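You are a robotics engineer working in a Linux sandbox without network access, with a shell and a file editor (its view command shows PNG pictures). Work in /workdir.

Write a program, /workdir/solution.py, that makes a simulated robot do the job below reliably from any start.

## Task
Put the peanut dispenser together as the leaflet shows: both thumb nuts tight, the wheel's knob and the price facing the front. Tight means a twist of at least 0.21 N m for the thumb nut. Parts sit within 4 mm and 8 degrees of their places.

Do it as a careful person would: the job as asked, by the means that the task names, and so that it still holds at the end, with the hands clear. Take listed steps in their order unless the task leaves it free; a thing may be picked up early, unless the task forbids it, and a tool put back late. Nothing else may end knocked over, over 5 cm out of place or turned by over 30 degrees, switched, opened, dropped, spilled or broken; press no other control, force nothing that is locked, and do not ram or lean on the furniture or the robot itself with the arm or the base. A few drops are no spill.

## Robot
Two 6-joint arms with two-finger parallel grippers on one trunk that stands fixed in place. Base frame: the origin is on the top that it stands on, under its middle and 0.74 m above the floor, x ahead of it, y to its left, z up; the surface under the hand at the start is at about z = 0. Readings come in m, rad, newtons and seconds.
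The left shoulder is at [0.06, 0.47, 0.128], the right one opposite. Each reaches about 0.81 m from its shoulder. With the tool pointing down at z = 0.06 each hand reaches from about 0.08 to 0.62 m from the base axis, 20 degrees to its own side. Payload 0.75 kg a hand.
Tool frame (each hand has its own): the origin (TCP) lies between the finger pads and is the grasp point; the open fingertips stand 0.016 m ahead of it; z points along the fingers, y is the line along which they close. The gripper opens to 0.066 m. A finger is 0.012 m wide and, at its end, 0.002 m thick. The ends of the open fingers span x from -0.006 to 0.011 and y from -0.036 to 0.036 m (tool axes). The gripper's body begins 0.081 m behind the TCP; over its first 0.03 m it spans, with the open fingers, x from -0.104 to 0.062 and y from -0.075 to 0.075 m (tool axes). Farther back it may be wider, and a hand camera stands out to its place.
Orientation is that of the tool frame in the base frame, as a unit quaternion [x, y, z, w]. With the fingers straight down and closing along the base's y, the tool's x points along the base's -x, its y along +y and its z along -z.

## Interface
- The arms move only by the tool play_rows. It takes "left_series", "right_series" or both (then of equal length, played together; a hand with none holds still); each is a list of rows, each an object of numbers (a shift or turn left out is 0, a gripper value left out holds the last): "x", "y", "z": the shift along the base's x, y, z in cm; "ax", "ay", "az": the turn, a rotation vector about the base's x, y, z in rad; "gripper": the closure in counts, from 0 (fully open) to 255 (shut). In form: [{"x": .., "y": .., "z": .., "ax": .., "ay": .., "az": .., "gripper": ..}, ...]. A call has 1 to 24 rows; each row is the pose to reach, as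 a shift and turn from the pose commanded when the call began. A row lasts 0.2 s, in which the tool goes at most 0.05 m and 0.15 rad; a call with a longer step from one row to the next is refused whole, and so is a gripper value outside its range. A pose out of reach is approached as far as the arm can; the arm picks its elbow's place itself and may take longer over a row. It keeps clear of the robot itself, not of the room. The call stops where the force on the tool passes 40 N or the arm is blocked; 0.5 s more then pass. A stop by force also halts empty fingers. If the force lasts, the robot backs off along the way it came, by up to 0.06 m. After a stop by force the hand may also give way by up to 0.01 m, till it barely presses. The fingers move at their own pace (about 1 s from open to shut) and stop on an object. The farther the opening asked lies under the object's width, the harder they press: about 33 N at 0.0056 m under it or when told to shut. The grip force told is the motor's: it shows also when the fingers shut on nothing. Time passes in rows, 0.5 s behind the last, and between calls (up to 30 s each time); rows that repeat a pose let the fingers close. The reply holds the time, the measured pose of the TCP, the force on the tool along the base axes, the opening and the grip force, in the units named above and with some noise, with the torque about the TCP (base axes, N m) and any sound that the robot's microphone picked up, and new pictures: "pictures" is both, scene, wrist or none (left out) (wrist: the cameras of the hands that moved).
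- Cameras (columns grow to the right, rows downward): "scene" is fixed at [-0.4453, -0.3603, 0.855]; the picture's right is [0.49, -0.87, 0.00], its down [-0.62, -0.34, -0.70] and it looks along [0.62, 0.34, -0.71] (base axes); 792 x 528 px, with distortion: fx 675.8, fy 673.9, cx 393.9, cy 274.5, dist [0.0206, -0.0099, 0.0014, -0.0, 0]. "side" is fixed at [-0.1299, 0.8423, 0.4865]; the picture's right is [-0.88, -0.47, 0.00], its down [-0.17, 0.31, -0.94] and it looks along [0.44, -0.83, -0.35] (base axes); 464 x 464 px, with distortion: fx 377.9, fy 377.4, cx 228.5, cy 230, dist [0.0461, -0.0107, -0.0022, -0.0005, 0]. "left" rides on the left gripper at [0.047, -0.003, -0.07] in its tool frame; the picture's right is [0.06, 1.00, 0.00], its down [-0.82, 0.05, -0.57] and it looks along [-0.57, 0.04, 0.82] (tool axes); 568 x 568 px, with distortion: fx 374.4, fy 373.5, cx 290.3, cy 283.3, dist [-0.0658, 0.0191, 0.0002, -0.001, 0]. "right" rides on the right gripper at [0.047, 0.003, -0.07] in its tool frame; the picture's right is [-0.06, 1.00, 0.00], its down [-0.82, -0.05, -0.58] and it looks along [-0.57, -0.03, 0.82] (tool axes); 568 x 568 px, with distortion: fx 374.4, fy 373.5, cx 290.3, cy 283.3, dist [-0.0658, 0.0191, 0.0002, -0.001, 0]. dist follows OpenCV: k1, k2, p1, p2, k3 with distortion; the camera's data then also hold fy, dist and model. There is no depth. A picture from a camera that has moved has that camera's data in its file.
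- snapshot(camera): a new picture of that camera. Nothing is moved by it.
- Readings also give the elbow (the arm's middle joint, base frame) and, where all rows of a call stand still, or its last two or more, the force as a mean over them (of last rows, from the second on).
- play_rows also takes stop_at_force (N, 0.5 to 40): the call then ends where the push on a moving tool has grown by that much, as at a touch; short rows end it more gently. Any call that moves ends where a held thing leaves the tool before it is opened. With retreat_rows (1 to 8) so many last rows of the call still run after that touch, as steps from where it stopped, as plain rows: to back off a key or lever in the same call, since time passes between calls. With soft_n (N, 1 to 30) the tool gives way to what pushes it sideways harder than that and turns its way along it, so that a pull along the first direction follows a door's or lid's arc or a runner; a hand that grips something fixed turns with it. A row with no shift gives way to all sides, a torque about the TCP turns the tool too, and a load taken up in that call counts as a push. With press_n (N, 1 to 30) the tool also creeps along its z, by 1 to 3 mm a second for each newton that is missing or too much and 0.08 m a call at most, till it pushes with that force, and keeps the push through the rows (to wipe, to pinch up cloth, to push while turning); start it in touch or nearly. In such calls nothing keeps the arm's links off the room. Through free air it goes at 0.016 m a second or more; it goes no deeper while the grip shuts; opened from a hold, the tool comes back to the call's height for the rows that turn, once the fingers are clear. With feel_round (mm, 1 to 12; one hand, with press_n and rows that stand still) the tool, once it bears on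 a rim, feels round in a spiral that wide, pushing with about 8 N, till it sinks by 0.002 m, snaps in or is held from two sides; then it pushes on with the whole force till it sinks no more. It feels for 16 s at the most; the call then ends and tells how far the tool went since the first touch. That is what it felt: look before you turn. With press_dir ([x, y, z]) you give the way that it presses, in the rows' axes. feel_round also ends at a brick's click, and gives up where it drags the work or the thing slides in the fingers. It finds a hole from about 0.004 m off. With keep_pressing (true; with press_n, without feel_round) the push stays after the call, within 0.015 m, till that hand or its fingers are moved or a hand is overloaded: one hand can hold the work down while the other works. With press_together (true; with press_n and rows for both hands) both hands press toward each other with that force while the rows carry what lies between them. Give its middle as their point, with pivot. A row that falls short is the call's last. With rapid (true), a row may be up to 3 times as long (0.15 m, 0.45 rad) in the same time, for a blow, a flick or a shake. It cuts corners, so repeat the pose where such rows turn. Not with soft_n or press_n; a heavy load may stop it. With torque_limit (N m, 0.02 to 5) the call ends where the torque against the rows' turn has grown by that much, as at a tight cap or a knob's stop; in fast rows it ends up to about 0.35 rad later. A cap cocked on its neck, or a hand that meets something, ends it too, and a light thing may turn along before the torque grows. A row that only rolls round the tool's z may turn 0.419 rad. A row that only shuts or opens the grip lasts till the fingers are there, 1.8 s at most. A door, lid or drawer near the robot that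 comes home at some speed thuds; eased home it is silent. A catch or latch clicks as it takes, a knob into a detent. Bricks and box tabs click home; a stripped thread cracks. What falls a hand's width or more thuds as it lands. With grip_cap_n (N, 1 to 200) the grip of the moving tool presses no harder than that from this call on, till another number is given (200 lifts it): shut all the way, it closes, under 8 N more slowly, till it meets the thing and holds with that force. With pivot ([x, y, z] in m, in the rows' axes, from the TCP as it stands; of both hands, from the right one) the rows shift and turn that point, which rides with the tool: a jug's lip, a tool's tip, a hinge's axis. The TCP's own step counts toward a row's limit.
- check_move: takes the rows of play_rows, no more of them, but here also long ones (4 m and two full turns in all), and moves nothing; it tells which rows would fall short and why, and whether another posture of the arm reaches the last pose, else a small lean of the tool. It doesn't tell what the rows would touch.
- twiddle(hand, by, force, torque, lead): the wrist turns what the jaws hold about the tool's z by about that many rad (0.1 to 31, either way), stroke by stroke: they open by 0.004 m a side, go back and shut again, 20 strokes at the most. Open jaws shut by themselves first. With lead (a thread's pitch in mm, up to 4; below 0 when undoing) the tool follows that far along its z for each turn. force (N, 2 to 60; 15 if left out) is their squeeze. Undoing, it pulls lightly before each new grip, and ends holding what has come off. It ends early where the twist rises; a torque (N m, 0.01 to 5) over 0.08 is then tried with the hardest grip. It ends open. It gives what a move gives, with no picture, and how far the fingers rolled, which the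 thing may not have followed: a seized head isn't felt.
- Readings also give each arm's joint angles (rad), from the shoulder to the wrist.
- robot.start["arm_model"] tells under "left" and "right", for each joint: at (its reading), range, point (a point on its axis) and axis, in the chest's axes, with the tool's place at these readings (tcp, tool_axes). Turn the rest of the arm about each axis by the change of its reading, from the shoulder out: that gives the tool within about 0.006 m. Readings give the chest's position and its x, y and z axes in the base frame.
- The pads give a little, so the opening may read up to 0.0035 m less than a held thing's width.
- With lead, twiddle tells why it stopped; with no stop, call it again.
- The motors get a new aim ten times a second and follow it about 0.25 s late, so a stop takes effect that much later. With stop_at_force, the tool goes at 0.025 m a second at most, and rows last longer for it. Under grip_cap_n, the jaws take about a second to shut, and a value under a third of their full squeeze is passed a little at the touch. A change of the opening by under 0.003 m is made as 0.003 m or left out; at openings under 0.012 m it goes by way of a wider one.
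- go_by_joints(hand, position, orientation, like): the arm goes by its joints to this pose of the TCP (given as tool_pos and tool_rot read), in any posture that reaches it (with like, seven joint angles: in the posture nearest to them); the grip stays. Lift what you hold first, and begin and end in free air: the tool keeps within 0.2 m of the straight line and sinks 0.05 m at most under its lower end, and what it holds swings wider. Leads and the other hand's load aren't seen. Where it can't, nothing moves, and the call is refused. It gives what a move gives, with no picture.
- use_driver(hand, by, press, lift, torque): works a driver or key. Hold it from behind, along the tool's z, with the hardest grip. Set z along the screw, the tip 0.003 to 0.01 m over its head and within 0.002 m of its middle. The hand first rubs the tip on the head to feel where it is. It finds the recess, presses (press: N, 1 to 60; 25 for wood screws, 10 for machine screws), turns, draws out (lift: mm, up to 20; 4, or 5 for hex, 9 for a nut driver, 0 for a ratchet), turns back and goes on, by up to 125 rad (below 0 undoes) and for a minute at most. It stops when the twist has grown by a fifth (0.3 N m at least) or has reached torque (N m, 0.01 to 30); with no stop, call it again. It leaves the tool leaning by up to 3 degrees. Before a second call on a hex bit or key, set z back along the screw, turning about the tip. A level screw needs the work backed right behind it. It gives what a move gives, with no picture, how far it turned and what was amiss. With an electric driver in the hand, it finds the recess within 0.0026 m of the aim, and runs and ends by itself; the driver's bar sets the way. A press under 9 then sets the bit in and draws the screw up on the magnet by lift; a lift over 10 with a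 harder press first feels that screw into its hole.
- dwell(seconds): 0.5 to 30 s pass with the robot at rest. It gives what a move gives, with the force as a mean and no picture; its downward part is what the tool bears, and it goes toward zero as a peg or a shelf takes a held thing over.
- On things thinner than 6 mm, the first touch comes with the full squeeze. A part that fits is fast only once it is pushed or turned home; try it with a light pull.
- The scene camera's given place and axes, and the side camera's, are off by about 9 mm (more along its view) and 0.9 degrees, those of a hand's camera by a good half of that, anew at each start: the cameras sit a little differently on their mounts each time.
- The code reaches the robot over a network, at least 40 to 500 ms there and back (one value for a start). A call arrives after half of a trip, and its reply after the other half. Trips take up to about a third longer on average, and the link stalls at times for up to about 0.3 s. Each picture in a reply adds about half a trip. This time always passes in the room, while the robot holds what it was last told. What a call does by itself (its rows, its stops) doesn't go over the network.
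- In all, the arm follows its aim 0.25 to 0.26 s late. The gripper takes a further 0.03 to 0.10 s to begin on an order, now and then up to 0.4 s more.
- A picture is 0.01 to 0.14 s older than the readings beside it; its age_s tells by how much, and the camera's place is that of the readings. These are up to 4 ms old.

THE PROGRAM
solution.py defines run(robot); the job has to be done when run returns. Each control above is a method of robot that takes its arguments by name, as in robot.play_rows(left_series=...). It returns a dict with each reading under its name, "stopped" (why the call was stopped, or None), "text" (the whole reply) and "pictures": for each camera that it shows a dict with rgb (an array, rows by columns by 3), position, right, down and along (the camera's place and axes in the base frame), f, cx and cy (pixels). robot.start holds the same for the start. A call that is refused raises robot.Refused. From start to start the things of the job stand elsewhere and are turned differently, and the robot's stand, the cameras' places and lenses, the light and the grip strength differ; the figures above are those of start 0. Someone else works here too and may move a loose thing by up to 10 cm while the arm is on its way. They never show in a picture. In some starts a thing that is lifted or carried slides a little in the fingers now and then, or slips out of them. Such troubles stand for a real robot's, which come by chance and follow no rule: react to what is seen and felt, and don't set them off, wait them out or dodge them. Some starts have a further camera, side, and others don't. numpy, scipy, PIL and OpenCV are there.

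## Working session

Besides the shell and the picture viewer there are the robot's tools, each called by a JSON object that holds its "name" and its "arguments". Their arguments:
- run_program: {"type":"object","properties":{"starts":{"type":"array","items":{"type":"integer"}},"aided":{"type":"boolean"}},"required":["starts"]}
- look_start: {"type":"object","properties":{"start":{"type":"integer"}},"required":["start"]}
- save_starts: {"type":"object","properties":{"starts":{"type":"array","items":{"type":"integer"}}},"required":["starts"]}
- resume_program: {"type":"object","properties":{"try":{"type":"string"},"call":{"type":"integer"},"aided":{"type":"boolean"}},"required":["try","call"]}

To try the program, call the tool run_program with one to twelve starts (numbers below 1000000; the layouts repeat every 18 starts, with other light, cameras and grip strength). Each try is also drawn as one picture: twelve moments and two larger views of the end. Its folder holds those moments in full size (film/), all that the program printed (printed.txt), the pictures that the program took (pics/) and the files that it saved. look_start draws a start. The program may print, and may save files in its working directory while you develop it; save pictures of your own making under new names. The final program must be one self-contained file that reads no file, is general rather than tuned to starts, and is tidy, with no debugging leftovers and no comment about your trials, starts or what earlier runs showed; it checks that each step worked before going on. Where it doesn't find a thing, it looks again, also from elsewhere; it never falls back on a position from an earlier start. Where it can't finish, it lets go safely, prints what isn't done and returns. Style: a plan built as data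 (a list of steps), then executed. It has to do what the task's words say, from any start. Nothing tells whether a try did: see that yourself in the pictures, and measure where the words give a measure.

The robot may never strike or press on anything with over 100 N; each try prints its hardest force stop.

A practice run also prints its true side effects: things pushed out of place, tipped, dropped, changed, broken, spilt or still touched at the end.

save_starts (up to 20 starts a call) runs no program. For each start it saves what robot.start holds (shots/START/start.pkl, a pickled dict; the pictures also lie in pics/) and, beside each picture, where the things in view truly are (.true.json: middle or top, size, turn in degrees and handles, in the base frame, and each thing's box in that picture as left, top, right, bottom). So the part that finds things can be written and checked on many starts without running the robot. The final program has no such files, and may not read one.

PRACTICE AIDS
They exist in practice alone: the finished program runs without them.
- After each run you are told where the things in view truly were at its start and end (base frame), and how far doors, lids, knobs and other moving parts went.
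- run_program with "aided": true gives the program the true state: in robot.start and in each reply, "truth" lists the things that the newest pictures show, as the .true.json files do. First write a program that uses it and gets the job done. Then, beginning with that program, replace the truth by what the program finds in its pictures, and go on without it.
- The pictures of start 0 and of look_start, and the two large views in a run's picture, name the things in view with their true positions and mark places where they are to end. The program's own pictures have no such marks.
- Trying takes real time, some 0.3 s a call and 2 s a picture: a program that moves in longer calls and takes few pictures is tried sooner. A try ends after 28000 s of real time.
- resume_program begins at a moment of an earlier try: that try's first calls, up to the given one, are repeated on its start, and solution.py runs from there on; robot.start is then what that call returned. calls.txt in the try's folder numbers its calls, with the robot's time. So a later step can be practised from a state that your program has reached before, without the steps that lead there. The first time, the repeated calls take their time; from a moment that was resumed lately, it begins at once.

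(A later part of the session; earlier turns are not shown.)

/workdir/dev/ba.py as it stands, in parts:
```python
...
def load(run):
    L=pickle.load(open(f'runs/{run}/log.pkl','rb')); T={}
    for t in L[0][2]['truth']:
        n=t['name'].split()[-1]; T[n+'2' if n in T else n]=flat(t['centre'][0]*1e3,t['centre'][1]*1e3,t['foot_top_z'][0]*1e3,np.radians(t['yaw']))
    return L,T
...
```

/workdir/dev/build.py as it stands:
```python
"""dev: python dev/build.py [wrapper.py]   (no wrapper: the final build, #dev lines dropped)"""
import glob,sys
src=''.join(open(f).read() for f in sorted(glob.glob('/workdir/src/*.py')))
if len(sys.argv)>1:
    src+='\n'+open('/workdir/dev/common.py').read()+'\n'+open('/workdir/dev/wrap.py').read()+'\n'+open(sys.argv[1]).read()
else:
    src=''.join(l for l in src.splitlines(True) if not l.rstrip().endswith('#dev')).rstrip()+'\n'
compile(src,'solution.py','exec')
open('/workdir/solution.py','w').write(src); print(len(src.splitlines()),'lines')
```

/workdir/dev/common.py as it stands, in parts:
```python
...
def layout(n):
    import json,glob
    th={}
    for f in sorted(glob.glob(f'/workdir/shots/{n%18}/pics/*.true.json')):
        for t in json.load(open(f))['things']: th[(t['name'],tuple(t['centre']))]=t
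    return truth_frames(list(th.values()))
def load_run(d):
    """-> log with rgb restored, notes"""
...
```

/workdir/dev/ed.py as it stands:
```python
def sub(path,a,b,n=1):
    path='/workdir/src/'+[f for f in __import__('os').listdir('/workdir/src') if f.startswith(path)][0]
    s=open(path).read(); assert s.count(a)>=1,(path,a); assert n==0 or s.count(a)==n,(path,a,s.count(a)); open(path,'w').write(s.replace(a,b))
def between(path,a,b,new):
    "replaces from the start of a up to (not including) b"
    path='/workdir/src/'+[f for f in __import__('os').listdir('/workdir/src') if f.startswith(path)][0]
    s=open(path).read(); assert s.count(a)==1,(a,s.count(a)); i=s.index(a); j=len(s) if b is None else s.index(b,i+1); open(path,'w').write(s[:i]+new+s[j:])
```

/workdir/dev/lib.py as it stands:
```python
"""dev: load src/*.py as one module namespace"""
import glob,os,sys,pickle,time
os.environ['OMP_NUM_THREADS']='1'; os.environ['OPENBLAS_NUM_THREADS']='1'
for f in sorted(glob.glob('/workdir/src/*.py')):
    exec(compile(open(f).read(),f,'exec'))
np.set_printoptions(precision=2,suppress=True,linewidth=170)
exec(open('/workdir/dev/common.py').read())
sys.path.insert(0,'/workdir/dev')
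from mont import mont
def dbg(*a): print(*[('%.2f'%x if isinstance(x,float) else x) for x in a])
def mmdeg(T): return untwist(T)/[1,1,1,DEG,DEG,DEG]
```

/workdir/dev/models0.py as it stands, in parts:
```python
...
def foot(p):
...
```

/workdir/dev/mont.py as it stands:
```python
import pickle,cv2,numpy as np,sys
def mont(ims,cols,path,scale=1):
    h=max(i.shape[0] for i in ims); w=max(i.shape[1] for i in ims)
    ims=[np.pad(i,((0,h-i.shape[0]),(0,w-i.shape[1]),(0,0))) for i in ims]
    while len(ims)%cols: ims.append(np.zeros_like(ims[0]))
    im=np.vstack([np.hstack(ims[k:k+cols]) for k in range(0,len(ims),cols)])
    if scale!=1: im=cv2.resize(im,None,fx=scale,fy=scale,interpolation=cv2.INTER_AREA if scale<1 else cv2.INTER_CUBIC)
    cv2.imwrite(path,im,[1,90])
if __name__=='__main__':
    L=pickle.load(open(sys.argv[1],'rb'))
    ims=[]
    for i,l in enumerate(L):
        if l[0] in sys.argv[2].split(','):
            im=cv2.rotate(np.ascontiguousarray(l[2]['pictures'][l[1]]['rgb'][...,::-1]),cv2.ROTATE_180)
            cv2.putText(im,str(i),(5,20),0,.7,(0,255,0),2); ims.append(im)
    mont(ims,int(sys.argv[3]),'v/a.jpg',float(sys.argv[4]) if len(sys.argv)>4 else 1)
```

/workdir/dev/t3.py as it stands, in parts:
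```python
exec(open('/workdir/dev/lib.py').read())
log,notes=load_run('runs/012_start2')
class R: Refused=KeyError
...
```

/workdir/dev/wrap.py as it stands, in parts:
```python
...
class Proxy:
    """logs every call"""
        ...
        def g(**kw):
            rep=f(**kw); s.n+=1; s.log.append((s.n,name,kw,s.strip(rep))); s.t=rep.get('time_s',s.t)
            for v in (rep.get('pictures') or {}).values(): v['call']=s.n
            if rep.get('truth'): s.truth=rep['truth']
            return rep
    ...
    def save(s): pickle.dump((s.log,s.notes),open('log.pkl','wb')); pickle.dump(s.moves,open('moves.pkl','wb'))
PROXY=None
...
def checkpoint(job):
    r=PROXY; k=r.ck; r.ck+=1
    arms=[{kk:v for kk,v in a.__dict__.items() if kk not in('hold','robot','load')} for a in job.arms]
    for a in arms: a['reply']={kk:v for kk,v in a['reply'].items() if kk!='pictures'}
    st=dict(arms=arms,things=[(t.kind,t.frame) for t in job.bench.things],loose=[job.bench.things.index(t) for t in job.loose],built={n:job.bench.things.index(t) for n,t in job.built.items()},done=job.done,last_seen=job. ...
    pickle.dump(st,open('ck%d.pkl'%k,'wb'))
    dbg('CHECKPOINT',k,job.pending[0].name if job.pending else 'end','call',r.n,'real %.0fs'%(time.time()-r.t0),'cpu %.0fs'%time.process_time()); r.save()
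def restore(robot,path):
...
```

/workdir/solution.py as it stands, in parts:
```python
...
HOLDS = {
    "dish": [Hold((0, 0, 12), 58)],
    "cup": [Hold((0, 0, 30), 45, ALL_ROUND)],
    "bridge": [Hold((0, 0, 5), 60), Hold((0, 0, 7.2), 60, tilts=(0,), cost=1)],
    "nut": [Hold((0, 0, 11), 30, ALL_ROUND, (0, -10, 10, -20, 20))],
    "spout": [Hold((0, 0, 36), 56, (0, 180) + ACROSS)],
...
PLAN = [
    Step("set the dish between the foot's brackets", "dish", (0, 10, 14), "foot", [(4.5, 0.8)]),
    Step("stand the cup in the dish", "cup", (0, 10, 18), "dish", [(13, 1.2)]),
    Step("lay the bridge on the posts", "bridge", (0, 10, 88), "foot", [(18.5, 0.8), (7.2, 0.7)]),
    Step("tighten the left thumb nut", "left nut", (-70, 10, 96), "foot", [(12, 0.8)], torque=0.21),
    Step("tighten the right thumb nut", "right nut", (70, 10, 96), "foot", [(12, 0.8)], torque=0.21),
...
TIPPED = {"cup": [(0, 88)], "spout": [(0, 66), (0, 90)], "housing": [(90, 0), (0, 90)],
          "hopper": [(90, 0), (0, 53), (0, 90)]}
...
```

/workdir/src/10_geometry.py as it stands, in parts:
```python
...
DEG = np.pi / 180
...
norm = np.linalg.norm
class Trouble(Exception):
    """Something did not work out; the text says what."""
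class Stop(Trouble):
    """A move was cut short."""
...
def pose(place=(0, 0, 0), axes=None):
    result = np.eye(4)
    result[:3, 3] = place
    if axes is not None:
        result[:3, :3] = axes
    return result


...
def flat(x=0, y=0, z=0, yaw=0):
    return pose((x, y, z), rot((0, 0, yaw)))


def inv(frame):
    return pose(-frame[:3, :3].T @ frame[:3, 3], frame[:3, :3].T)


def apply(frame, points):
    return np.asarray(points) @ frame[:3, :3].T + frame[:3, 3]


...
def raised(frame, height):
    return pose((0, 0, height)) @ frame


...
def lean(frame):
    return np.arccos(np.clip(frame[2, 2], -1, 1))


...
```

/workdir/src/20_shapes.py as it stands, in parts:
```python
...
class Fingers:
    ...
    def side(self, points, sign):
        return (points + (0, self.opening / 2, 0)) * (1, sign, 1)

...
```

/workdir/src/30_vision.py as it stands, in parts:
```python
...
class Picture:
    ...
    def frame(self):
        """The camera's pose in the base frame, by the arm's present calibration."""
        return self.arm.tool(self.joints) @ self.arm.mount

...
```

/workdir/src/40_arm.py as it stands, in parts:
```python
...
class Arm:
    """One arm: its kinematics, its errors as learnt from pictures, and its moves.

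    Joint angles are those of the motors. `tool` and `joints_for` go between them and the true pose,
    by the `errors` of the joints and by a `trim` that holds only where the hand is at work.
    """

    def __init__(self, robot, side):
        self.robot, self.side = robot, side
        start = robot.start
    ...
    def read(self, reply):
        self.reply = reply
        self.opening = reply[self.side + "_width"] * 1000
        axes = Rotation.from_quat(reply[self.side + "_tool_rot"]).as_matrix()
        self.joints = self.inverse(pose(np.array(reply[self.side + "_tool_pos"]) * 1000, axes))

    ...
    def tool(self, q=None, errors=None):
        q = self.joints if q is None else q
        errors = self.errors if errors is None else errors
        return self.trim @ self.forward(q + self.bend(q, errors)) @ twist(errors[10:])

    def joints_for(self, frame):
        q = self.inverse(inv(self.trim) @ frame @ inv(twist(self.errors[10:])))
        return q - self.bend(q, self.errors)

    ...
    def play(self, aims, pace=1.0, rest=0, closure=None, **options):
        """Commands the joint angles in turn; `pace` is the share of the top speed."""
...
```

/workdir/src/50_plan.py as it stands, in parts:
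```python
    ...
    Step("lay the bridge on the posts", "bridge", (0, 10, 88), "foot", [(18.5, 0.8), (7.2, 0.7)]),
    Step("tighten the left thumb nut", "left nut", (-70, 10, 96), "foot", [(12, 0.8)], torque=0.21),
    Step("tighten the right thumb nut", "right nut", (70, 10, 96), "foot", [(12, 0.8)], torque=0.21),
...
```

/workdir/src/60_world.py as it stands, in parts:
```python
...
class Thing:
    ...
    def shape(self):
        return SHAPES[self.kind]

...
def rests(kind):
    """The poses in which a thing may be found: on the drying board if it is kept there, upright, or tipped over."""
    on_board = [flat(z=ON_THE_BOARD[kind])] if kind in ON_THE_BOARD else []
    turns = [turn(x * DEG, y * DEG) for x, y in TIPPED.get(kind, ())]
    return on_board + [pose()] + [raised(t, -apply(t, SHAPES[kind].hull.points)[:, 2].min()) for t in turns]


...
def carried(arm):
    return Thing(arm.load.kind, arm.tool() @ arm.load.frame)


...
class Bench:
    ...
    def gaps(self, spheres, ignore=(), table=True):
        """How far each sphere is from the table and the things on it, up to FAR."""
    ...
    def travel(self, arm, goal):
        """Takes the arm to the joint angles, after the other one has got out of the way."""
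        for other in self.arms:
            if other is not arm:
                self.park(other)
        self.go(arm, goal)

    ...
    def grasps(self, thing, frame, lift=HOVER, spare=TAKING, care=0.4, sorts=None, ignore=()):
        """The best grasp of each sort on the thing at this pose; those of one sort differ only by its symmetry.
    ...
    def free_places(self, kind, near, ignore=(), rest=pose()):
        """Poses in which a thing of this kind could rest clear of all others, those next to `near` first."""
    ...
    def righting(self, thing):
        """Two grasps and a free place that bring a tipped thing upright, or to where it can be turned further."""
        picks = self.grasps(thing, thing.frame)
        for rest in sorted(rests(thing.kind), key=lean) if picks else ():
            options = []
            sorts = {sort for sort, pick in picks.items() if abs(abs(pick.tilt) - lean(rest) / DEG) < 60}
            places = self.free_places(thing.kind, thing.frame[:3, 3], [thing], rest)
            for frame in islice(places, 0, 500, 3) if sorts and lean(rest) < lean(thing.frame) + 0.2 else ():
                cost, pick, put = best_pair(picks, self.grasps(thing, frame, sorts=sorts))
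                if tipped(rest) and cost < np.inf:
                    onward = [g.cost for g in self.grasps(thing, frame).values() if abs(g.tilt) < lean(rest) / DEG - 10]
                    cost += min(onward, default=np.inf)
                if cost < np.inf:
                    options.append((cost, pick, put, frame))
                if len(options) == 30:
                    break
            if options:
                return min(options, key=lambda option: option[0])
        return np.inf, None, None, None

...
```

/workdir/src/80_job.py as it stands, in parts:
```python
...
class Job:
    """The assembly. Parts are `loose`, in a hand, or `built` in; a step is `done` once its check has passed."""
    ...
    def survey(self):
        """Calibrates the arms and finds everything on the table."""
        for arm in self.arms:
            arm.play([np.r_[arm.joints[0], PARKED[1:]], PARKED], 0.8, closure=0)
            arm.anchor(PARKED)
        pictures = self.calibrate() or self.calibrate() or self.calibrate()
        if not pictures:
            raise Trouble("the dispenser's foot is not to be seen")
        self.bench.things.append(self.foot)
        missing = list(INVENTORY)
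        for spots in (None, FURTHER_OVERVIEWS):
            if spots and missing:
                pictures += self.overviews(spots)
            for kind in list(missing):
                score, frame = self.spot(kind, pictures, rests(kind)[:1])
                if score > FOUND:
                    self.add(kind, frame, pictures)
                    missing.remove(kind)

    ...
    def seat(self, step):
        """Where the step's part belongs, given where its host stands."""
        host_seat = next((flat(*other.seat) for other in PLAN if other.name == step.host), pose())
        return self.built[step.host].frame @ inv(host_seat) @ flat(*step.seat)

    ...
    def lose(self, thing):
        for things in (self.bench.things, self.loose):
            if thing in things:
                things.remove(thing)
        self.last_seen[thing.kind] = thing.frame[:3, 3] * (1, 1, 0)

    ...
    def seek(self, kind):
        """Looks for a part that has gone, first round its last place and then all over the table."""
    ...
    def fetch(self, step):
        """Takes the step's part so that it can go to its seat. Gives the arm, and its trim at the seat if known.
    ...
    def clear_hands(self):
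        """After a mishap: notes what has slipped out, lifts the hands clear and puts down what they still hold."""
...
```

```bash
cd /workdir && cat src/20_shapes*
```

```text
# ---------------------------------------------------------------- solid models

def box(xs, ys, zs):
    return np.array(list(product(xs, ys, zs)), float)


def rect(a, b, z):
    return np.array([(a, b, z), (-a, b, z), (-a, -b, z), (a, -b, z)], float)


def ring(radius, z, x=0, y=0):
    angles = np.arange(24) * np.pi / 12
    return np.c_[x + radius * np.cos(angles), y + radius * np.sin(angles), np.full(24, z)]


def rod(radius, bottom, top, x=0, y=0):
    return np.r_[ring(radius, bottom, x, y), ring(radius, top, x, y)]


def sides(*loops):
    """The four walls that lie between these rectangles."""
    return [np.concatenate([loop[[i, i - 1]] for loop in loops]) for i in range(4)]


def walls(a, b, bottom, top, thick):
    return sides(*(rect(a - t, b - t, z) for t in (0, thick) for z in (bottom, top)))


def rounded(corners, radius):
    steps = np.arange(4) * np.pi / 6
    octant = np.array([(np.cos(u) * np.cos(v), np.sin(u) * np.cos(v), np.sin(v))
                       for v in steps[:3] for u in steps] + [(0, 0, 1)])
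    middle = corners.mean(0)
    return np.concatenate([c + np.sign(c - middle) * radius * (octant - 1) for c in corners])


def along(a, b, step):
    """Points on the line from a to b, each followed by the line's direction."""
    count = max(1, int(norm(b - a) / step))
    shares = (np.arange(count)[:, None] + 0.5) / count
    return np.c_[a + (b - a) * shares, np.tile((b - a) / norm(b - a), (count, 1))]


class Shape:
    """A union of convex solids, with the edges and drawn outlines that a camera can see on it.

    The `cloud` is a sparse set of points all over it. A `yellow` shape's edges part yellow from other colours.
    """

    def __init__(self, solids, outlines=(), step=1.5, yellow=False):
        self.solids, self.planes, self.yellow = solids, [], yellow
        rows = []
        for corners in solids:
            hull = ConvexHull(corners)
            faces = hull.equations
            self.planes.append(faces[np.unique(faces.round(4) + 0.0, axis=0, return_index=True)[1]])
            for f, k in np.ndindex(hull.neighbors.shape):
                g = hull.neighbors[f, k]
                if g > f and faces[f, :3] @ faces[g, :3] < 0.9995:
                    line = along(*corners[np.delete(hull.simplices[f], k)], step)
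                    rows.append(np.c_[line, np.tile(np.r_[faces[f, :3], faces[g, :3]], (len(line), 1))])
        rows = np.concatenate(rows)
        rows = [rows[self.is_edge(*np.split(rows, 4, axis=1))]]
        for loop in outlines:
            for a, b in zip(loop, np.roll(loop, 1, axis=0)):
                rows.append(np.pad(along(a, b, step), ((0, 0), (0, 6))))
        self.points, self.tangents, self.side_a, self.side_b = np.split(np.concatenate(rows), 4, axis=1)
        self.smooth = (self.side_a * self.side_b).sum(1) > 0.83
        self.hull = ConvexHull(np.concatenate(solids))
        self.low, self.high = self.hull.min_bound, self.hull.max_bound
        self.middle = (self.low + self.high) / 2
        points = np.r_[self.hull.points[self.hull.vertices], self.points]
        self.cloud = points[np.unique(points // 14, axis=0, return_index=True)[1]]

    def distance(self, points):
        """A close lower bound on how far the points are from the shape."""
        bounds = [np.maximum((points @ planes[:, :3].T + planes[:, 3]).max(1),
                             norm(points - points.clip(solid.min(0), solid.max(0)), axis=1))
                  for solid, planes in zip(self.solids, self.planes)]
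        return np.min(bounds, axis=0)

    def inside(self, points):
        return np.any([(points @ p[:, :3].T + p[:, 3]).max(1) < 1e-6 for p in self.planes], axis=0)

    def is_edge(self, points, tangents, side_a, side_b):
        """Tells the edges of the union from the seams between its solids."""
        out = (side_a + side_b) / norm(side_a + side_b, axis=1, keepdims=True)
        across = np.cross(tangents, out)
        filled = sum(self.inside(points + 0.2 * (np.cos(a) * out + np.sin(a) * across)).astype(int)
                     for a in (np.arange(12) + 0.27) * np.pi / 6)
        smooth = (side_a * side_b).sum(1) > 0.83
        return np.where(smooth, ~self.inside(points + 0.2 * out), (filled != 6) & (filled < 11))

    def hides(self, points, eye, margin=-0.05):
        """Which of the points have a solid between them and the eye."""
        hidden = np.zeros(len(points), bool)
        for planes in self.planes:
            near = points @ planes[:, :3].T + planes[:, 3] - margin
            far = planes[:, :3] @ eye + planes[:, 3] - margin
            cross = near / np.where(near == far, 1e-9, near - far)
            enter = np.where(near > 0, np.where(far > 0, 2, cross), 0).max(1)
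            leave = np.where((near <= 0) & (far > 0), cross, 1).min(1)
            hidden |= enter < leave
        return hidden

    def edges(self, eye):
        """The edge points that are seen from the eye, and their tangents."""
        sight = eye - self.points
        grazing = (sight * self.side_a).sum(1) * (sight * self.side_b).sum(1) < 0
        index = np.flatnonzero(~self.smooth | grazing)
        lifted = self.points[index] + 0.3 * sight[index] / norm(sight[index], axis=1, keepdims=True)
        index = index[~self.hides(lifted, eye)]
        return self.points[index], self.tangents[index]


BOTH = (-1, 1)


def foot_shape():
    solids = [rounded(box((-100, 100), (-70, 70), (2, 14)), 3.5)]
    for s in BOTH:
        solids += [rod(9, 14, 88, 70 * s, 10), rod(3.9, 88, 106.7, 70 * s, 10),
                   box((51 * s, 53.8 * s), (-22.8, 42.8), (14, 18.5))]
        solids += [box((20 * s, 51 * s), (10 + 30 * t, 10 + 32.8 * t), (14, 18.5)) for t in BOTH]
    return Shape(solids + [wall + (-62, -54, 0) for wall in walls(35.8, 8.8, 14, 25.4, 5.1)])


def dish_shape():
    rim = sides(*(rect(a, b, z) for a, b in ((50, 29), (47.1, 23.6)) for z in (0, 18)))
    dividers = [box((23.6 * s, 27.1 * s), (-23.6, 23.6), (4, 18)) for s in BOTH]
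    return Shape(rim + dividers + [box((-47.1, 47.1), (-23.6, 23.6), (0, 4))])


def bridge_shape():
    arms = [box((29.9 * s, 85 * s), (-14.9, 14.9), (0, 8)) for s in BOTH]
    return Shape(walls(29.9, 29.9, 0, 8, 5.3) + arms, [ring(4.7, 8, 70 * s) for s in BOTH])


def spout_shape():
    funnel = sides(rect(24, 24, 27), rect(21.7, 21.7, 27), rect(16.3, 16.3, 0), rect(13.5, 13.5, 0))
    return Shape(walls(28, 28, 26, 42, 3.3) + walls(25, 25, 26, 29, 3.3) + funnel)


def housing_shape():
    solids = [box((28 * s, 24.8 * s), (-28, 28), (8.5, 50)) for s in BOTH]
    solids += [box((-24.8, 24.8), (28 * s, 24.8 * s), (8.5, 30)) for s in BOTH]
    cheek = ((24.8, 30), (4.9, 30), (4.9, 46), (8, 50), (24.8, 50))
    solids += [np.array([(x * s, y * t, z) for x, z in cheek for y in (24.8, 28)]) for s in BOTH for t in BOTH]
    return Shape(solids + walls(24.9, 24.9, 0, 8.5, 3.9))


def wheel_shape():
    """The axle runs along y, with the knob at its negative end."""
    rounds = [rod(14.3, -47.3, -38.3), rod(4, -38.3, 31.4), rod(7, -22.3, 22.3)]
    vanes = [apply(turn(y=k * 60 * DEG), box((-19, 19), (-19.2, 19.2), (-1.5, 1.5))) for k in range(3)]
    return Shape([solid + (0, 0, 17.2) for solid in [apply(turn(x=-90 * DEG), r) for r in rounds] + vanes])


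def hopper_shape():
    profile = ((60, 108), (60, 48.2), (24, 8))
    faces = [np.array([(x * u, y * s, z) for x, z in profile for u in BOTH for y in (25, 28)]) for s in BOTH]
    ends = [np.array([((x - t) * s, y, z) for x, z in profile[k:k + 2] for t in (0, 3) for y in (-25, 25)])
            for s in BOTH for k in (0, 1)]
    labels = [np.array([(x, 28 * s, z) for x, z in ((-40, 63.7), (40, 63.7), (40, 91.4), (-40, 91.4))]) for s in BOTH]
    return Shape(faces + ends + walls(24, 25, 0, 8, 3.5), labels)


def lid_shape():
    return Shape([rounded(box((-61, 61), (-29, 29), (8, 12)), 1.2), box((-56, 56), (-24, 24), (0, 8)),
                  rod(7.5, 12, 21.5), rod(11.4, 21.5, 33.2)])


def board_shape():
    rests = [box((41 * s, 51 * s), (-52, 8), (6, 18)) for s in BOTH]
    return Shape([box((-100, 100), (-62.5, 62.5), (0, 6)), box((-40, 40), (38, 57), (6, 18))] + rests)


def leaflet_shape():
    panel = apply(pose((125, -96.5, 0), rot((60 * DEG, 0, 0))), rect(50, 35, 0) + (0, 51, 0))
    return Shape([np.r_[rect(210, 96, 0), box((-210, 210), (57, 60), [265])]], [panel], step=4)


SHAPES = {
    "foot": foot_shape(),
    "dish": dish_shape(),
    "cup": Shape([np.r_[ring(21, 2), ring(22.5, 40)]], [ring(21.5, 40)]),
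    "bridge": bridge_shape(),
    "nut": Shape([rod(14.8, 4, 15), rod(7.3, 0, 4)], [ring(4.1, 0), ring(4.1, 15)]),
    "spout": spout_shape(),
    "housing": housing_shape(),
    "wheel": wheel_shape(),
    "hopper": hopper_shape(),
    "lid": lid_shape(),
    "plate": Shape([rounded(box((-30, 30), (-3, 3), (0, 42)), 1.5)], step=1, yellow=True),
    "board": board_shape(),
    "case": Shape([box((-100, 100), (-75, 75), (0, 130))], [rect(100, 24, 130)], step=4),
    "leaflet": leaflet_shape(),
    "arm base": Shape([rod(104, 0, 22), rod(66, 22, 160), box((-210, -60), (-50, 50), (0, 50))], step=4),
    "arm's berth": Shape([rod(132, 0, 45), rod(92, 45, 200)], step=20),
    "mast": Shape([rod(51, 0, 42), rod(38, 42, 85), np.r_[ring(26, 70), ring(30, 600, -150)]], step=4),
}


class Fingers:
    """The two fingers in the tool frame at a given opening: their outline and the view they block."""

    OUTLINE = np.array([[(-2, 0, 16), (-17, 4.2, -26)], [(-2, 0, 16), (7.8, 0, 16)], [(7.8, 2, 16), (16.6, 19.8, -26)]])
    BODY = np.array([(-2, 0, 16), (7.8, 0, 16), (7.8, 2, 16), (-2, 2, 16), (-27, 7, -54), (-22, 28, -54),
                     (30, 5.6, -42), (20, 26.5, -42), (34, 7, -54), (33, 29, -50), (33, 7, -62), (33, 29, -62)])

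    yellow = False

    def __init__(self, opening):
        self.opening = opening

    def side(self, points, sign):
        return (points + (0, self.opening / 2, 0)) * (1, sign, 1)

    def edges(self, eye):
        lines = np.concatenate([along(*self.side(ends, s), 1.2)[1:] for s in BOTH for ends in self.OUTLINE])
        return lines[:, :3], lines[:, 3:]

    def bodies(self):
        return [self.side(self.BODY, s) for s in BOTH]
```

```bash
cd /workdir && (timeout 550 python dev/t3.py 0 1 2 3 4 5 6 7 8 > /tmp/t3a.txt 2>&1 &) ; timeout 550 python dev/t3.py 9 10 11 12 13 14 15 16 17 > /tmp/t3b.txt 2>&1; sleep 5; cat /tmp/t3a.txt /tmp/t3b.txt
```

```text
0 4s dis:r10/1.74 cup:r0/1.56 bri:l40/1.45 le:r20/1.47 ri:r0/1.71 spo:r10/1.61 hou:r10/1.46 whe:r30/1.67 hop:r20/1.40 lid:r50/1.46 pla:l30/1.76
1 5s dis:l0> dis:r10/1.39 cup:r20/1.53 bri:l40/1.53 le:l20/1.45 ri:r0/1.37 spo:r20/1.43 hou:r40/1.42 whe:r10> whe:r-20/1.26 hop:r40/1.43 lid:r40/1.33 pla:l40/1.98
2 14s dis:l0> dis:r10/1.74 cup:r0/1.56 bri:l40/1.45 le:r20/1.47 ri:r0/1.71 spo:r0/1.46 hou:r40/1.98 whe:r-10/1.50 hop:r20/1.40 lid:r30/1.44 pla:l30/1.76
3 3s dis:r10/1.74 cup:r0/1.56 bri:l40/1.45 le:r20/1.47 ri:r0/1.71 spo:r0/1.46 hou:r10/1.46 whe:r-10/1.50 hop:r20/1.40 lid:r30/1.44 pla:l30/1.76
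4 3s dis:l0> dis:r10/1.74 cup:r0/1.56 bri:l40/1.45 le:r20/1.47 ri:r0/1.71 spo:r0/1.46 hou:r20/1.55 whe:r-20/1.58 hop:r20/1.40 lid:r30/1.44 pla:l30/1.76
5 6s dis:l0> dis:r10/1.39 cup:l0> cup:r20/1.53 bri:l40/1.53 le:l20/1.45 ri:r0/1.37 spo:r20/1.43 hou:r40/1.42 whe:r-20/1.26 hop:r40/1.43 lid:r0> lid:r40/1.33 pla:l40/1.98
6 9s dis:l0> dis:r10/1.74 cup:r0/1.56 bri:l40/1.45 le:r20/1.47 ri:r0/1.71 spo:r0/1.46 hou:r0/1.36 whe:r-10/1.50 hop:r20/1.40 lid:r30/1.43 pla:l30/1.76
7 5s dis:r10/1.39 cup:r20/1.53 bri:l40/1.53 le:l20/1.45 ri:r0/1.37 spo:r20/1.43 hou:r-20/1.18 whe:r30/1.37 hop:r40/1.43 lid:r50/1.47 pla:l40/1.98
8 4s dis:l10/1.23 cup:l20/1.41 bri:l20/1.32 le:l10/1.43 ri:r0/1.52 spo:r-20/1.55 hou:r30/1.41 whe:r20/1.36 hop:r30/1.39 lid:r40/1.44 pla:l30/1.96
9 6s dis:l0> dis:r10/1.39 cup:r20/1.53 bri:l40/1.53 le:l20/1.45 ri:l0> ri:r0/1.37 spo:r20/1.43 hou:r20/1.20 whe:r30/1.37 hop:r40/1.43 lid:r50/1.47 pla:l40/1.98
10 4s dis:l0> dis:r10/1.39 cup:r20/1.53 bri:l40/1.53 le:l20/1.45 ri:r0/1.37 spo:r-20/1.41 hou:r40/1.42 whe:r30/1.37 hop:r40/1.43 lid:r50/1.47 pla:l40/1.98
11 34s dis:l0> dis:r10/1.60 cup:l0> cup:r0/1.42 bri:l40/1.30 le:r20/1.32 ri:r0/1.57 spo:r0/1.31 hou:r20/1.45 whe:r-40/1.68 hop:r30/1.42 lid:r40/1.53 pla:l40/1.80
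12 5s dis:l20> dis:r10/1.74 cup:r0/1.56 bri:l40/1.45 le:r20/1.47 ri:r0/1.71 spo:r-10/1.59 hou:r0/1.36 whe:r-10/1.50 hop:r20/1.40 lid:r30/1.43 pla:l30/1.76
13 22s dis:l10/1.56 cup:l0/1.37 bri:l10/1.45 le:l0/1.52 ri:l20/1.28 spo:r0> spo:l10/1.43 hou:r0> hou:l-20/1.39 whe:r10> whe:l-20/1.46 hop:r0> hop:l30/1.39 lid:r0> lid:l40/1.49 pla:l40/2.27
14 11s dis:l0> dis:r10/1.74 cup:r0/1.56 bri:l40/1.45 le:r20/1.47 ri:r0/1.71 spo:r0/1.46 hou:r40/1.98 hop:r0> whe:r0/1.44 hop:r20/1.40 lid:r30/1.43 pla:l30/1.76
15 5s dis:l0> dis:r10/1.39 cup:r10/1.36 bri:l40/1.53 le:l20/1.45 ri:r0/1.37 spo:r20/1.43 hou:r40/1.42 whe:r-20> whe:r30/1.37 hop:r40/1.43 lid:r50/1.47 pla:l40/1.98
16 3s dis:r10/1.74 cup:r0/1.56 bri:l40/1.45 le:r20/1.47 ri:r0/1.71 spo:r0/1.46 hou:r10/1.46 whe:r-10/1.50 hop:r20/1.40 lid:r30/1.44 pla:l30/1.76
17 3s dis:l0> dis:r10/1.74 cup:r0/1.56 bri:l40/1.45 le:r20/1.47 ri:r0/1.71 spo:r10/1.61 hou:r0/1.36 whe:r-10/1.50 hop:r20/1.40 lid:r30/1.44 pla:l30/1.76
```

```bash
cd /workdir && cat > dev/t26.py <<'E'
exec(open('/workdir/dev/lib.py').read())
log,notes=load_run('runs/012_start2')
class R: Refused=KeyError
robot=R(); robot.start=log[0][3]
def dbg(*a): pass
rng=np.random.default_rng(1)
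for kind in sys.argv[1:]:
  step=[s for s in PLAN if s.kind==kind][0]
  for ri,rest in enumerate(rests(kind)[1:]):
    res=[]
    for trial in range(5):
        n=int(rng.integers(18))
        t0=time.time(); job=Job(robot); L=layout(n); L.setdefault('foot',flat(280,-80,0,-np.pi/2))
        job.foot=job.built['foot']=Thing('foot',L.pop('foot')); job.bench.things.append(job.foot)
        for s in PLAN[:PLAN.index(step)+1]:
            k=[k for k in L if k.split()[0]==s.kind][0]; f=L.pop(k)
            if s is not step:
                t=Thing(s.kind,job.seat(s)); job.bench.things.append(t); job.built[s.name]=t
        for k,fr in L.items():
            if k.split()[0]==kind: continue
            t=Thing(k.split()[0],fr); job.bench.things.append(t)
            if t.kind in HOLDS: job.loose.append(t)
        for _ in range(100):
            fr=flat(*(f[:2,3]+rng.normal(0,30,2)),0,rng.uniform(0,6.28))@rest
            t=Thing(kind,fr)
            if job.bench.gaps(np.c_[t.cloud,np.zeros(len(t.cloud))],table=False).min()>5: break
        job.bench.things.append(t); job.loose.append(t)
        out=[]
        def take(thing,g,w): job.lose(thing); g.arm.load=Thing(thing.kind,inv(w.grip)); out.append('%s:%s%d'%(thing.kind[:3],g.arm.side[0],g.tilt))
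        def set_down(arm,f): t=Thing(arm.load.kind,f); arm.load=None; job.bench.things.append(t); job.loose.append(t); out[-1]+='>%d'%(lean(f)/DEG)
        job.take=take; job.rehearse=lambda *a:None; job.set_down=set_down; job.seek=lambda k:(_ for _ in ()).throw(Trouble('unseen'))
        try: job.fetch(step)
        except Trouble as e: out.append('!!'+str(e)[:12])
        res.append('   L%d %.0fs %s %s'%(n,time.time()-t0,fr[:2,3].round(),' '.join(out)))
    print(kind,TIPPED[kind][ri]); print('\n'.join(res),flush=True)
E
(timeout 570 python dev/t26.py nut cup dish > /tmp/t3a.txt 2>&1 &) ; timeout 570 python dev/t26.py spout housing hopper > /tmp/t3b.txt 2>&1; sleep 3; cat /tmp/t3a.txt /tmp/t3b.txt
```

```text
spout (0, 66)
   L8 2s [445. -19.] spo:r-90>66 spo:r-55>0 spo:r10
   L9 1s [ 232. -247.] spo:r-55>0 spo:r20
   L4 1s [ 183. -236.] spo:r-55>0 spo:r0
   L7 1s [ 214. -302.] spo:r-55>0 spo:r20
   L2 1s [ 513. -168.] spo:r35>0 spo:r0
spout (0, 90)
   L5 1s [ 128. -250.] spo:r-55>0 spo:r20
   L13 1s [ 208. -126.] spo:r-55>0 spo:r0>0 spo:l10
   L17 1s [ 121. -306.] spo:r55>0 spo:r0
   L7 1s [ 187. -219.] spo:r-55>0 spo:r20
   L11 1s [ 564. -262.] spo:r45>0 spo:r10
spout (0, 180)
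   L6 5s [414. -91.] spo:r180>180 spo:r-145>90 spo:r-55>0 spo:r0
   L1 2s [ 139. -242.] spo:r-135>90 spo:r-55>0 spo:r20
   L12 4s [ 428. -146.] spo:r180>180 spo:r-145>90 spo:r55>0 spo:r0
   L9 2s [ 227. -275.] spo:r-135>90 spo:r45>0 spo:r20
   L3 2s [ 395. -266.] spo:r-145>90 spo:r-55>0 spo:r0
housing (90, 0)
   L15 1s [  54. -284.] hou:r-45>0 hou:r40
   L4 3s [  -1. -295.] hou:r-135>90 hou:r35>0 hou:r0
   L12 2s [   2. -271.] hou:r90>90 hou:r45>0 hou:r0
   L8 1s [ 131. -268.] hou:r90>90 hou:r45>0 hou:r30
   L12 1s [  13. -271.] hou:r35>0 hou:r0
housing (0, 90)
   L15 2s [  27. -259.] hou:r90>90 hou:r35>0 hou:r40
   L3 1s [ 461. -188.] hou:r-55>0 hou:r10
   L0 1s [  64. -274.] hou:r35>0 hou:r0
   L12 1s [  18. -262.] hou:r-45>0 hou:r0
   L6 0s [ 467. -255.] !!no hand can 
housing (0, 180)
   L11 2s [ 182. -244.] hou:r-145>90 hou:r35>0 hou:r20
   L1 2s [ 306. -374.] hou:r135>90 hou:r35>0 hou:r40
   L14 2s [ -60. -278.] hou:r125>90 hou:r35>0 hou:r0
   L5 4s [ 459. -324.] hou:r180>180 hou:r135>90 hou:r-45>0 hou:r40
   L1 2s [ 270. -385.] hou:r-145>90 hou:r35>0 hou:r40
hopper (90, 0)
   L8 0s [ 363. -238.] hop:r55>0 hop:r0>0 hop:r30
   L11 0s [ 393. -563.] hop:r35>0 hop:r30
   L10 1s [ 380. -368.] hop:r-90>90 hop:r35>0 hop:r40
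   L6 0s [ 344. -381.] hop:r45>0 hop:r20
   L2 1s [ 328. -393.] hop:r90>90 hop:r-55>0 hop:r20
hopper (0, 54)
   L17 1s [ 388. -326.] hop:r-35>0 hop:r20
   L6 1s [ 335. -399.] hop:r-35>0 hop:r20
   L9 0s [ 455. -309.] hop:r-35>0 hop:r40
   L17 0s [ 406. -303.] hop:r35>0 hop:r20
   L5 1s [ 310. -387.] hop:r-35>0 hop:r40
hopper (0, 90)
   L11 0s [ 412. -501.] hop:r-35>0 hop:r30
   L15 1s [ 401. -241.] hop:r-90>54 hop:r-35>0 hop:r40
   L0 0s [ 413. -388.] hop:r45>0 hop:r20
   L11 0s [ 446. -468.] !!no hand can 
   L0 0s [ 392. -399.] hop:r-45>0 hop:r20
hopper (0, 180)
   L17 1s [ 411. -313.] hop:r145>90 hop:r-45>0 hop:r20
   L0 1s [ 336. -356.] hop:r135>90 hop:r-45>0 hop:r20
   L0 1s [ 351. -362.] hop:r125>90 hop:r-45>0 hop:r20
   L8 1s [ 399. -286.] hop:r145>90 hop:r-55>0 hop:r30
   L16 1s [ 389. -324.] hop:r180>180 hop:r135>90 hop:r-45>0 hop:r20
```

```bash
cd /workdir && sleep 20; cat /tmp/t3a.txt; pgrep -f t26
```

```text
7696
7698
```

```bash
cd /workdir && ps aux | grep t26 | head; sleep 60; cat /tmp/t3a.txt
```

```text
agent     7696  0.0  0.0   7696  3244 ?        S    22:52   0:00 timeout 570 python dev/t26.py nut cup dish
agent     7735  0.0  0.0   4320  2700 ?        S    22:54   0:00 grep t26
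nut (0, 90)
   L8 91s [134.  11.] nut:l-90>90 nut:l-90>90 nut:l-90>90 nut:l-90>90 nut:l-90>90 nut:l-90>90 nut:l-90>90 !!no arm can t
   L9 10s [345. 155.] nut:l-90>90 nut:l45>0 nut:l20
   L4 14s [158. -74.] nut:r90>90 nut:l-55>0 nut:r20
   L7 3s [196. -18.] nut:r45>0 nut:l20
   L2 14s [116.  -8.] nut:r90>90 nut:r45>0 nut:r20
```

```bash
cd /workdir && sleep 200; cat /tmp/t3a.txt
```

```text
nut (0, 90)
   L8 91s [134.  11.] nut:l-90>90 nut:l-90>90 nut:l-90>90 nut:l-90>90 nut:l-90>90 nut:l-90>90 nut:l-90>90 !!no arm can t
   L9 10s [345. 155.] nut:l-90>90 nut:l45>0 nut:l20
   L4 14s [158. -74.] nut:r90>90 nut:l-55>0 nut:r20
   L7 3s [196. -18.] nut:r45>0 nut:l20
   L2 14s [116.  -8.] nut:r90>90 nut:r45>0 nut:r20
nut (0, 180)
   L5 12s [190. -11.] nut:l135>90 nut:r45>0 nut:l20
   L1 14s [223.  52.] nut:l-135>90 nut:l45>0 nut:l20
   L5 13s [156.  -8.] nut:r135>90 nut:l45>0 nut:l20
   L13 11s [209. 155.] nut:l-135>90 nut:l45>0 nut:l0
   L2 16s [87. 52.] nut:r135>90 nut:r45>0 nut:r20
cup (0, 88)
   L7 4s [ 227. -200.] cup:r-90>88 cup:r-55>0 cup:r20
   L0 2s [ 169. -228.] cup:r-55>0 cup:r0
   L15 5s [ 477. -134.] cup:r-90>88 cup:r-45>0 cup:r20
   L3 1s [ -11. -204.] cup:r-55>0 cup:r0
   L5 3s [252. 132.] cup:l-55>0 cup:l0>0 cup:r20
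cup (0, 180)
   L8 5s [344. 144.] cup:l135>88 cup:l-45>0 cup:l20
   L17 5s [152.  33.] cup:l-145>88 cup:l-55>0 cup:r20
   L17 5s [120.  19.] cup:l135>88 cup:l-55>0 cup:r20
   L8 5s [345. 160.] cup:l135>88 cup:l-45>0 cup:l20
   L12 5s [146.  20.] cup:r-145>88 cup:l45>0 cup:r20
dish (0, 90)
   L13 2s [221. 300.] dis:l-90>90 dis:l45>0 dis:l10
   L14 1s [168. 206.] dis:l45>0 dis:l0>0 dis:r10
   L9 1s [117. 163.] dis:l45>0 dis:l0>0 dis:r10
   L0 2s [108. 117.] dis:l-90>90 dis:l45>0 dis:l0>0 dis:r10
   L9 1s [105. 157.] dis:l-90>90 dis:l45>0 dis:l0>0 dis:r10
dish (0, 180)
   L11 1s [201. 239.] dis:l-135>90 dis:l45>0 dis:l0>0 dis:r10
   L15 2s [ 86. 166.] dis:l-145>90 dis:l45>0 dis:l0>0 dis:r10
   L3 2s [ 67. 110.] dis:l180>180 dis:l-145>90 dis:l45>0 dis:l0>0 dis:r10
   L3 2s [ 89. 106.] dis:l-135>90 dis:l45>0 dis:l0>0 dis:r10
   L12 5s [ 81. 112.] dis:l180>180 dis:l-145>90 dis:l45>0 dis:l0>0 dis:r10
```

```bash
cd /workdir && cat > /tmp/d.py <<'E'
src=open('/workdir/dev/t26.py').read().replace("try: job.fetch(step)","""th=job.loose[-1]
        def show(th):
            picks=job.bench.grasps(th,th.frame); print(th.frame[:3,3],[(g.arm.side[0],g.hold.point[2],g.tilt,round(g.cost,1)) for g in picks.values()])
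        show(th)
        c,p,q,f=job.bench.righting(th); print(c,p.tilt,f); th.frame=f; show(th)
        for fr in islice(job.bench.free_places('nut',f[:3,3],[th]),0,30,3): print(fr[:2,3],[(g.arm.side[0],g.hold.point[2],g.tilt,round(g.cost,1)) for g in job.bench.grasps(th,fr).values()])
        raise SystemExit
        try: pass""")
import sys; sys.argv=['x','nut']; exec(src)
E
python /tmp/d.py
```

```text
[133.65  10.91  14.8 ] [('l', 6, -90, np.float64(0.0)), ('l', 6, 90, np.float64(0.0)), ('l', 10, -90, np.float64(0.0)), ('l', 10, 90, np.float64(0.0)), ('r', 6, -90, np.float64(0.0)), ('r', 6, 90, np.float64(0.0)), ('r', 10, -90, np.float64(0.0)), ('r', 10, 90, np.float64(0.0))]
0.4375 -90 [[  0.    0.    1.  110. ]
 [  0.    1.    0.   30. ]
 [ -1.    0.    0.   14.8]
 [  0.    0.    0.    1. ]]
[110.   30.   14.8] [('l', 6, -90, np.float64(0.0)), ('l', 6, 55, np.float64(0.4)), ('l', 10, -90, np.float64(0.0)), ('l', 10, 55, np.float64(0.5)), ('l', 10, 90, np.float64(0.9)), ('r', 6, -90, np.float64(0.1)), ('r', 6, 55, np.float64(0.6)), ('r', 10, -90, np.float64(0.1)), ('r', 10, 55, np.float64(0.7)), ('r', 10, 90, np.float64(1.0))]
[110.  30.] [('l', 10, 35, np.float64(1.0)), ('l', 10, 45, np.float64(1.3)), ('l', 10, -35, np.float64(1.0)), ('l', 10, -45, np.float64(1.4)), ('r', 10, 35, np.float64(1.0)), ('r', 10, -45, np.float64(1.2)), ('r', 10, -35, np.float64(1.0)), ('r', 10, 45, np.float64(1.7))]
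[110.  60.] [('l', 10, 35, np.float64(1.0)), ('l', 10, 45, np.float64(1.7)), ('l', 10, -45, np.float64(1.3)), ('l', 10, -35, np.float64(1.0)), ('r', 10, -45, np.float64(1.2)), ('r', 10, -35, np.float64(1.0)), ('r', 10, 35, np.float64(1.0)), ('r', 10, 45, np.float64(1.7))]
[140.   0.] [('l', 10, 35, np.float64(1.1)), ('l', 10, -35, np.float64(1.1)), ('l', 10, -45, np.float64(2.4)), ('r', 10, -45, np.float64(2.6)), ('r', 10, -35, np.float64(1.2)), ('r', 10, 35, np.float64(1.6))]
[110.  90.] [('l', 10, 35, np.float64(1.0)), ('l', 10, -45, np.float64(1.4)), ('l', 10, -35, np.float64(1.0)), ('l', 10, 45, np.float64(1.3)), ('l', 10, -55, np.float64(2.9)), ('r', 10, -45, np.float64(1.2)), ('r', 10, -35, np.float64(1.0)), ('r', 10, 35, np.float64(1.0)), ('r', 10, 45, np.float64(1.7))]
[80. 90.] [('l', 10, 35, np.float64(1.0)), ('l', 10, -55, np.float64(2.7)), ('l', 10, -45, np.float64(1.2)), ('l', 10, -35, np.float64(1.0)), ('l', 10, 45, np.float64(1.3)), ('r', 10, 35, np.float64(1.1)), ('r', 10, -55, np.float64(2.8)), ('r', 10, -45, np.float64(1.2)), ('r', 10, -35, np.float64(1.2))]
[170.   0.] [('l', 10, -35, np.float64(1.0)), ('l', 10, -45, np.float64(1.5)), ('l', 10, 35, np.float64(1.5)), ('r', 10, -35, np.float64(1.0)), ('r', 10, -45, np.float64(1.5)), ('r', 10, 35, np.float64(1.5))]
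[110. -60.] [('l', 10, 35, np.float64(1.0)), ('l', 10, -45, np.float64(1.2)), ('l', 10, -35, np.float64(1.0)), ('r', 10, -35, np.float64(1.0)), ('r', 10, 35, np.float64(1.1)), ('r', 10, -45, np.float64(1.3))]
[ 80. 120.] [('l', 10, 35, np.float64(1.0)), ('l', 10, 45, np.float64(1.1)), ('l', 10, -55, np.float64(2.7)), ('l', 10, -45, np.float64(1.2)), ('l', 10, -35, np.float64(1.0)), ('r', 10, -45, np.float64(1.4)), ('r', 10, -35, np.float64(1.3)), ('r', 10, -55, np.float64(2.9)), ('r', 10, 35, np.float64(1.2)), ('r', 10, 45, np.float64(1.8))]
[170. -60.] [('l', 10, -35, np.float64(1.0)), ('l', 10, 35, np.float64(1.2)), ('l', 10, 45, np.float64(1.7)), ('l', 10, -45, np.float64(1.8)), ('r', 10, -45, np.float64(1.2)), ('r', 10, -35, np.float64(1.0)), ('r', 10, 35, np.float64(1.0)), ('r', 10, 45, np.float64(1.1)), ('r', 10, -55, np.float64(3.6))]
[ 80. -90.] [('l', 10, 35, np.float64(1.1)), ('l', 10, -55, np.float64(2.8)), ('l', 10, -45, np.float64(1.2)), ('l', 10, -35, np.float64(1.1)), ('r', 10, 35, np.float64(1.0)), ('r', 10, -55, np.float64(2.7)), ('r', 10, -45, np.float64(1.2)), ('r', 10, -35, np.float64(1.0)), ('r', 10, 45, np.float64(1.3))]
```

```bash
cd /workdir && python - <<'E'
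exec(open('dev/ed.py').read())
sub('60',"""                    onward = [g.cost for g in self.grasps(thing, frame).values() if abs(g.tilt) < lean(rest) / DEG - 10]
                    cost += min(onward, default=np.inf)""","""                    onward, most = self.grasps(thing, frame).values(), max(50, lean(rest) / DEG - 40)
                    cost += min((grasp.cost for grasp in onward if abs(grasp.tilt) < most), default=np.inf)""")
E
python - <<'E'
import json
d=json.load(open('/workdir/shots/0/pics/000_scene.true.json')) if __import__('os').path.exists('/workdir/shots/0/pics/000_scene.true.json') else None
print(json.dumps(d)[:1500] if d else __import__('os').listdir('/workdir/shots/0/pics'))
E
ls runs | tail -30; du -sh runs; df -h /workdir | tail -1; grep -n "TROUBLE" runs/021_start48/dbg.txt | head; cat dev/sumry.py
```

```text
{"time_s": 0.0, "things": [{"name": "catch dish", "centre": [0.112, 0.116, 0.009], "size": [0.1, 0.058, 0.018], "yaw": -136.0, "tilt": 0, "foot_top_z": [0.0, 0.018], "box": [289, 295, 326, 353]}, {"name": "measuring cup", "centre": [0.151, -0.255, 0.02], "size": [0.045, 0.044, 0.04], "yaw": 17.0, "tilt": 0, "foot_top_z": [0.0, 0.04], "box": [508, 374, 542, 413]}, {"name": "dispenser bridge", "centre": [0.286, 0.174, 0.022], "size": [0.17, 0.06, 0.008], "yaw": -92.0, "tilt": 0, "foot_top_z": [0.018, 0.026], "box": [286, 221, 373, 266]}, {"name": "price plate", "centre": [0.356, 0.171, 0.03], "size": [0.06, 0.006, 0.042], "yaw": -92.0, "tilt": 0, "foot_top_z": [0.009, 0.051], "box": [336, 204, 364, 230]}, {"name": "dispenser spout", "centre": [0.509, -0.112, 0.021], "size": [0.056, 0.056, 0.042], "yaw": 99.0, "tilt": 0, "foot_top_z": [0.0, 0.042], "box": [505, 203, 542, 239]}, {"name": "wheel housing", "centre": [0.038, -0.282, 0.025], "size":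 [0.056, 0.056, 0.05], "yaw": -108.0, "tilt": 0, "foot_top_z": [0.0, 0.05], "box": [483, 427, 546, 494]}, {"name": "paddle wheel", "centre": [0.297, -0.225, 0.017], "size": [0.038, 0.079, 0.034], "yaw": 101.0, "tilt": 0, "foot_top_z": [0.0, 0.034], "box": [525, 300, 552, 343]}, {"name": "clear hopper", "centre": [0.386, -0.381, 0.054], "size": [0.12, 0.056, 0.108], "yaw": 68.0, "tilt": 0, "foot_top_z": [0.0, 0.108], "box": [613, 254, 710, 345]}, {"name": "hopper lid", "centre": [0.213, -0.414, 0.017], "size": [0.122, 0.058, 0.034], "yaw": 
016_start8
017_start1
017_start2
017_start3
017_start8
018_start22
018_start23
018_start24
018_start25
018_start27
018_start28
018_start29
018_start31
018_start32
018_start33
018_start34
018_start36
020_start31
021_start37
021_start38
021_start39
021_start40
021_start41
021_start42
021_start43
021_start44
021_start45
021_start46
021_start47
021_start48
2.4G	runs
/dev/vda        252G  3.8G   78G   5% /
521:[418 772s] TROUBLE the right arm stopped: stopped in row 4 (right hand): the held thing left the tool; the commanded pose is now the measured one
815:[841 1651s] TROUBLE the nut does not get tight
1044:[1210 2431s] TROUBLE the nut does not get tight
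1259:[1563 3205s] TROUBLE the nut does not get tight
1408:[1797 3687s] TROUBLE the nut does not show on its stud
1451:[1820 3758s] TROUBLE not in its seat: the right nut
"""sumry.py 021: troubles and nut twists per start"""
import glob,sys,re
for f in sorted(glob.glob('/workdir/runs/%s_*/dbg.txt'%sys.argv[1]),key=lambda f:int(f.split('start')[1].split('/')[0])):
    L=open(f).read().splitlines(); ck=[l for l in L if 'CHECKPOINT' in l]
    print(f.split('/')[-2],L[-1][:50],'| twists',[l.split()[4] for l in L if 'STROKE' in l and l.split()[4]!='0.00'],'| attempts',sum('ATTEMPT' in l for l in L))
    for l in L:
        if 'TROUBLE' in l: print('     ',l[:140])
```

```bash
cd /workdir && cat > dev/w_drop.py <<'E'
# dev experiment: let each part fall on purpose and practise the recovery
NAMES={'dish':'catch dish','cup':'measuring cup','bridge':'dispenser bridge','plate':'price plate','spout':'dispenser spout','housing':'wheel housing','wheel':'paddle wheel','hopper':'clear hopper','lid':'hopper lid','nut':'thumb nut'}
KINDS=['cup','nut','spout','housing','wheel','hopper','lid','dish','bridge','plate']
FALL=[False]
rng=np.random.default_rng(int(time.time()*1000)%100000)
plain_sweep=Arm.sweep
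def sweep(self,q):
    if self.load and FALL[0] and norm((self.tool(q)-self.tool())[:3,3])>40:
        FALL[0]=False
        share=min(1,rng.uniform(15,60)/norm((self.tool(q)-self.tool())[:3,3]))
        self.play([self.aim+(q-self.aim)*share],0.5,closure=0,rest=2)
        dbg('FELL',self.load.kind,carried(self).frame[:3,3])
        raise Stop('let fall')
    plain_sweep(self,q)
Arm.sweep=sweep
TRUE={}
class Truthful(Proxy):
    def __getattr__(s,name):
        g=Proxy.__getattr__(s,name)
        if not callable(g) or isinstance(g,type): return g
        def h(**kw):
            rep=g(**kw)
            if rep.get('pictures'):
                for n in {t['name'] for t in rep.get('truth') or []}: TRUE[n]=[(np.array(t['centre'])*1000,t['yaw'],t['tilt']) for t in rep['truth'] if t['name']==n]
            return rep
        return h
def run(robot):
    global PROXY
    robot=PROXY=Truthful(robot)
    try:
        job=Job(robot); job.survey()
        job.seat=lambda step: job.foot.frame@flat(*step.seat)
        job.rehearse=lambda *a: pose()
        job.note_drop=job.lose
        plain_take=job.take
        def take(thing,g,w):
            dbg('TRUE',thing.kind,TRUE.get(NAMES[thing.kind]),'mine',apply(thing.frame,thing.shape.middle),lean(thing.frame)/DEG,'tilt',g.tilt); plain_take(thing,g,w)
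        job.take=take
        for kind in KINDS:
            step=[s for s in PLAN if s.kind==kind][0]; FALL[0]=True; legs=[]; first=None
            checkpoint(job)
            for attempt in range(5):
                try:
                    job.clear_hands()
                    if attempt and not FALL[0] and kind=='nut':
                        if sum(t.kind=='nut' for t in job.loose)<2: job.seek('nut')
                        hidden_nuts=[t for t in job.loose if t.kind=='nut' and t is keep]
                        job.loose=[t for t in job.loose if t not in hidden_nuts]
                    arm,_=job.fetch(step)
                    if FALL[0]:
                        keep=([t for t in job.loose if t.kind=='nut']+[None])[0]
                        job.bench.travel(arm,arm.joints_for(raised(job.seat(step),40)@inv(arm.load.frame)))
                    job.clear_hands()
                    dbg('RESULT',kind,'ok',legs,TRUE.get(NAMES[kind])); break
                except job.mishaps as m:
                    dbg('TROUBLE',m); legs.append(str(m)[:45])
                    if kind=='nut' and 'fall' in str(m): keep=([t for t in job.loose if t.kind=='nut']+[None])[0]
                    if 'not to be seen' in str(m) and attempt>1 or 'no hand' in str(m): dbg('RESULT',kind,'FAILED',legs,TRUE.get(NAMES[kind])); break
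            else: dbg('RESULT',kind,'FAILED',legs,TRUE.get(NAMES[kind]))
        dbg('END','real %.0fs'%(time.time()-robot.t0))
    except Exception as e:
        import traceback; dbg(traceback.format_exc()); print('CRASHED',repr(e))
    finally: robot.save()
E
python dev/build.py dev/w_drop.py
```

```text
2167 lines
```

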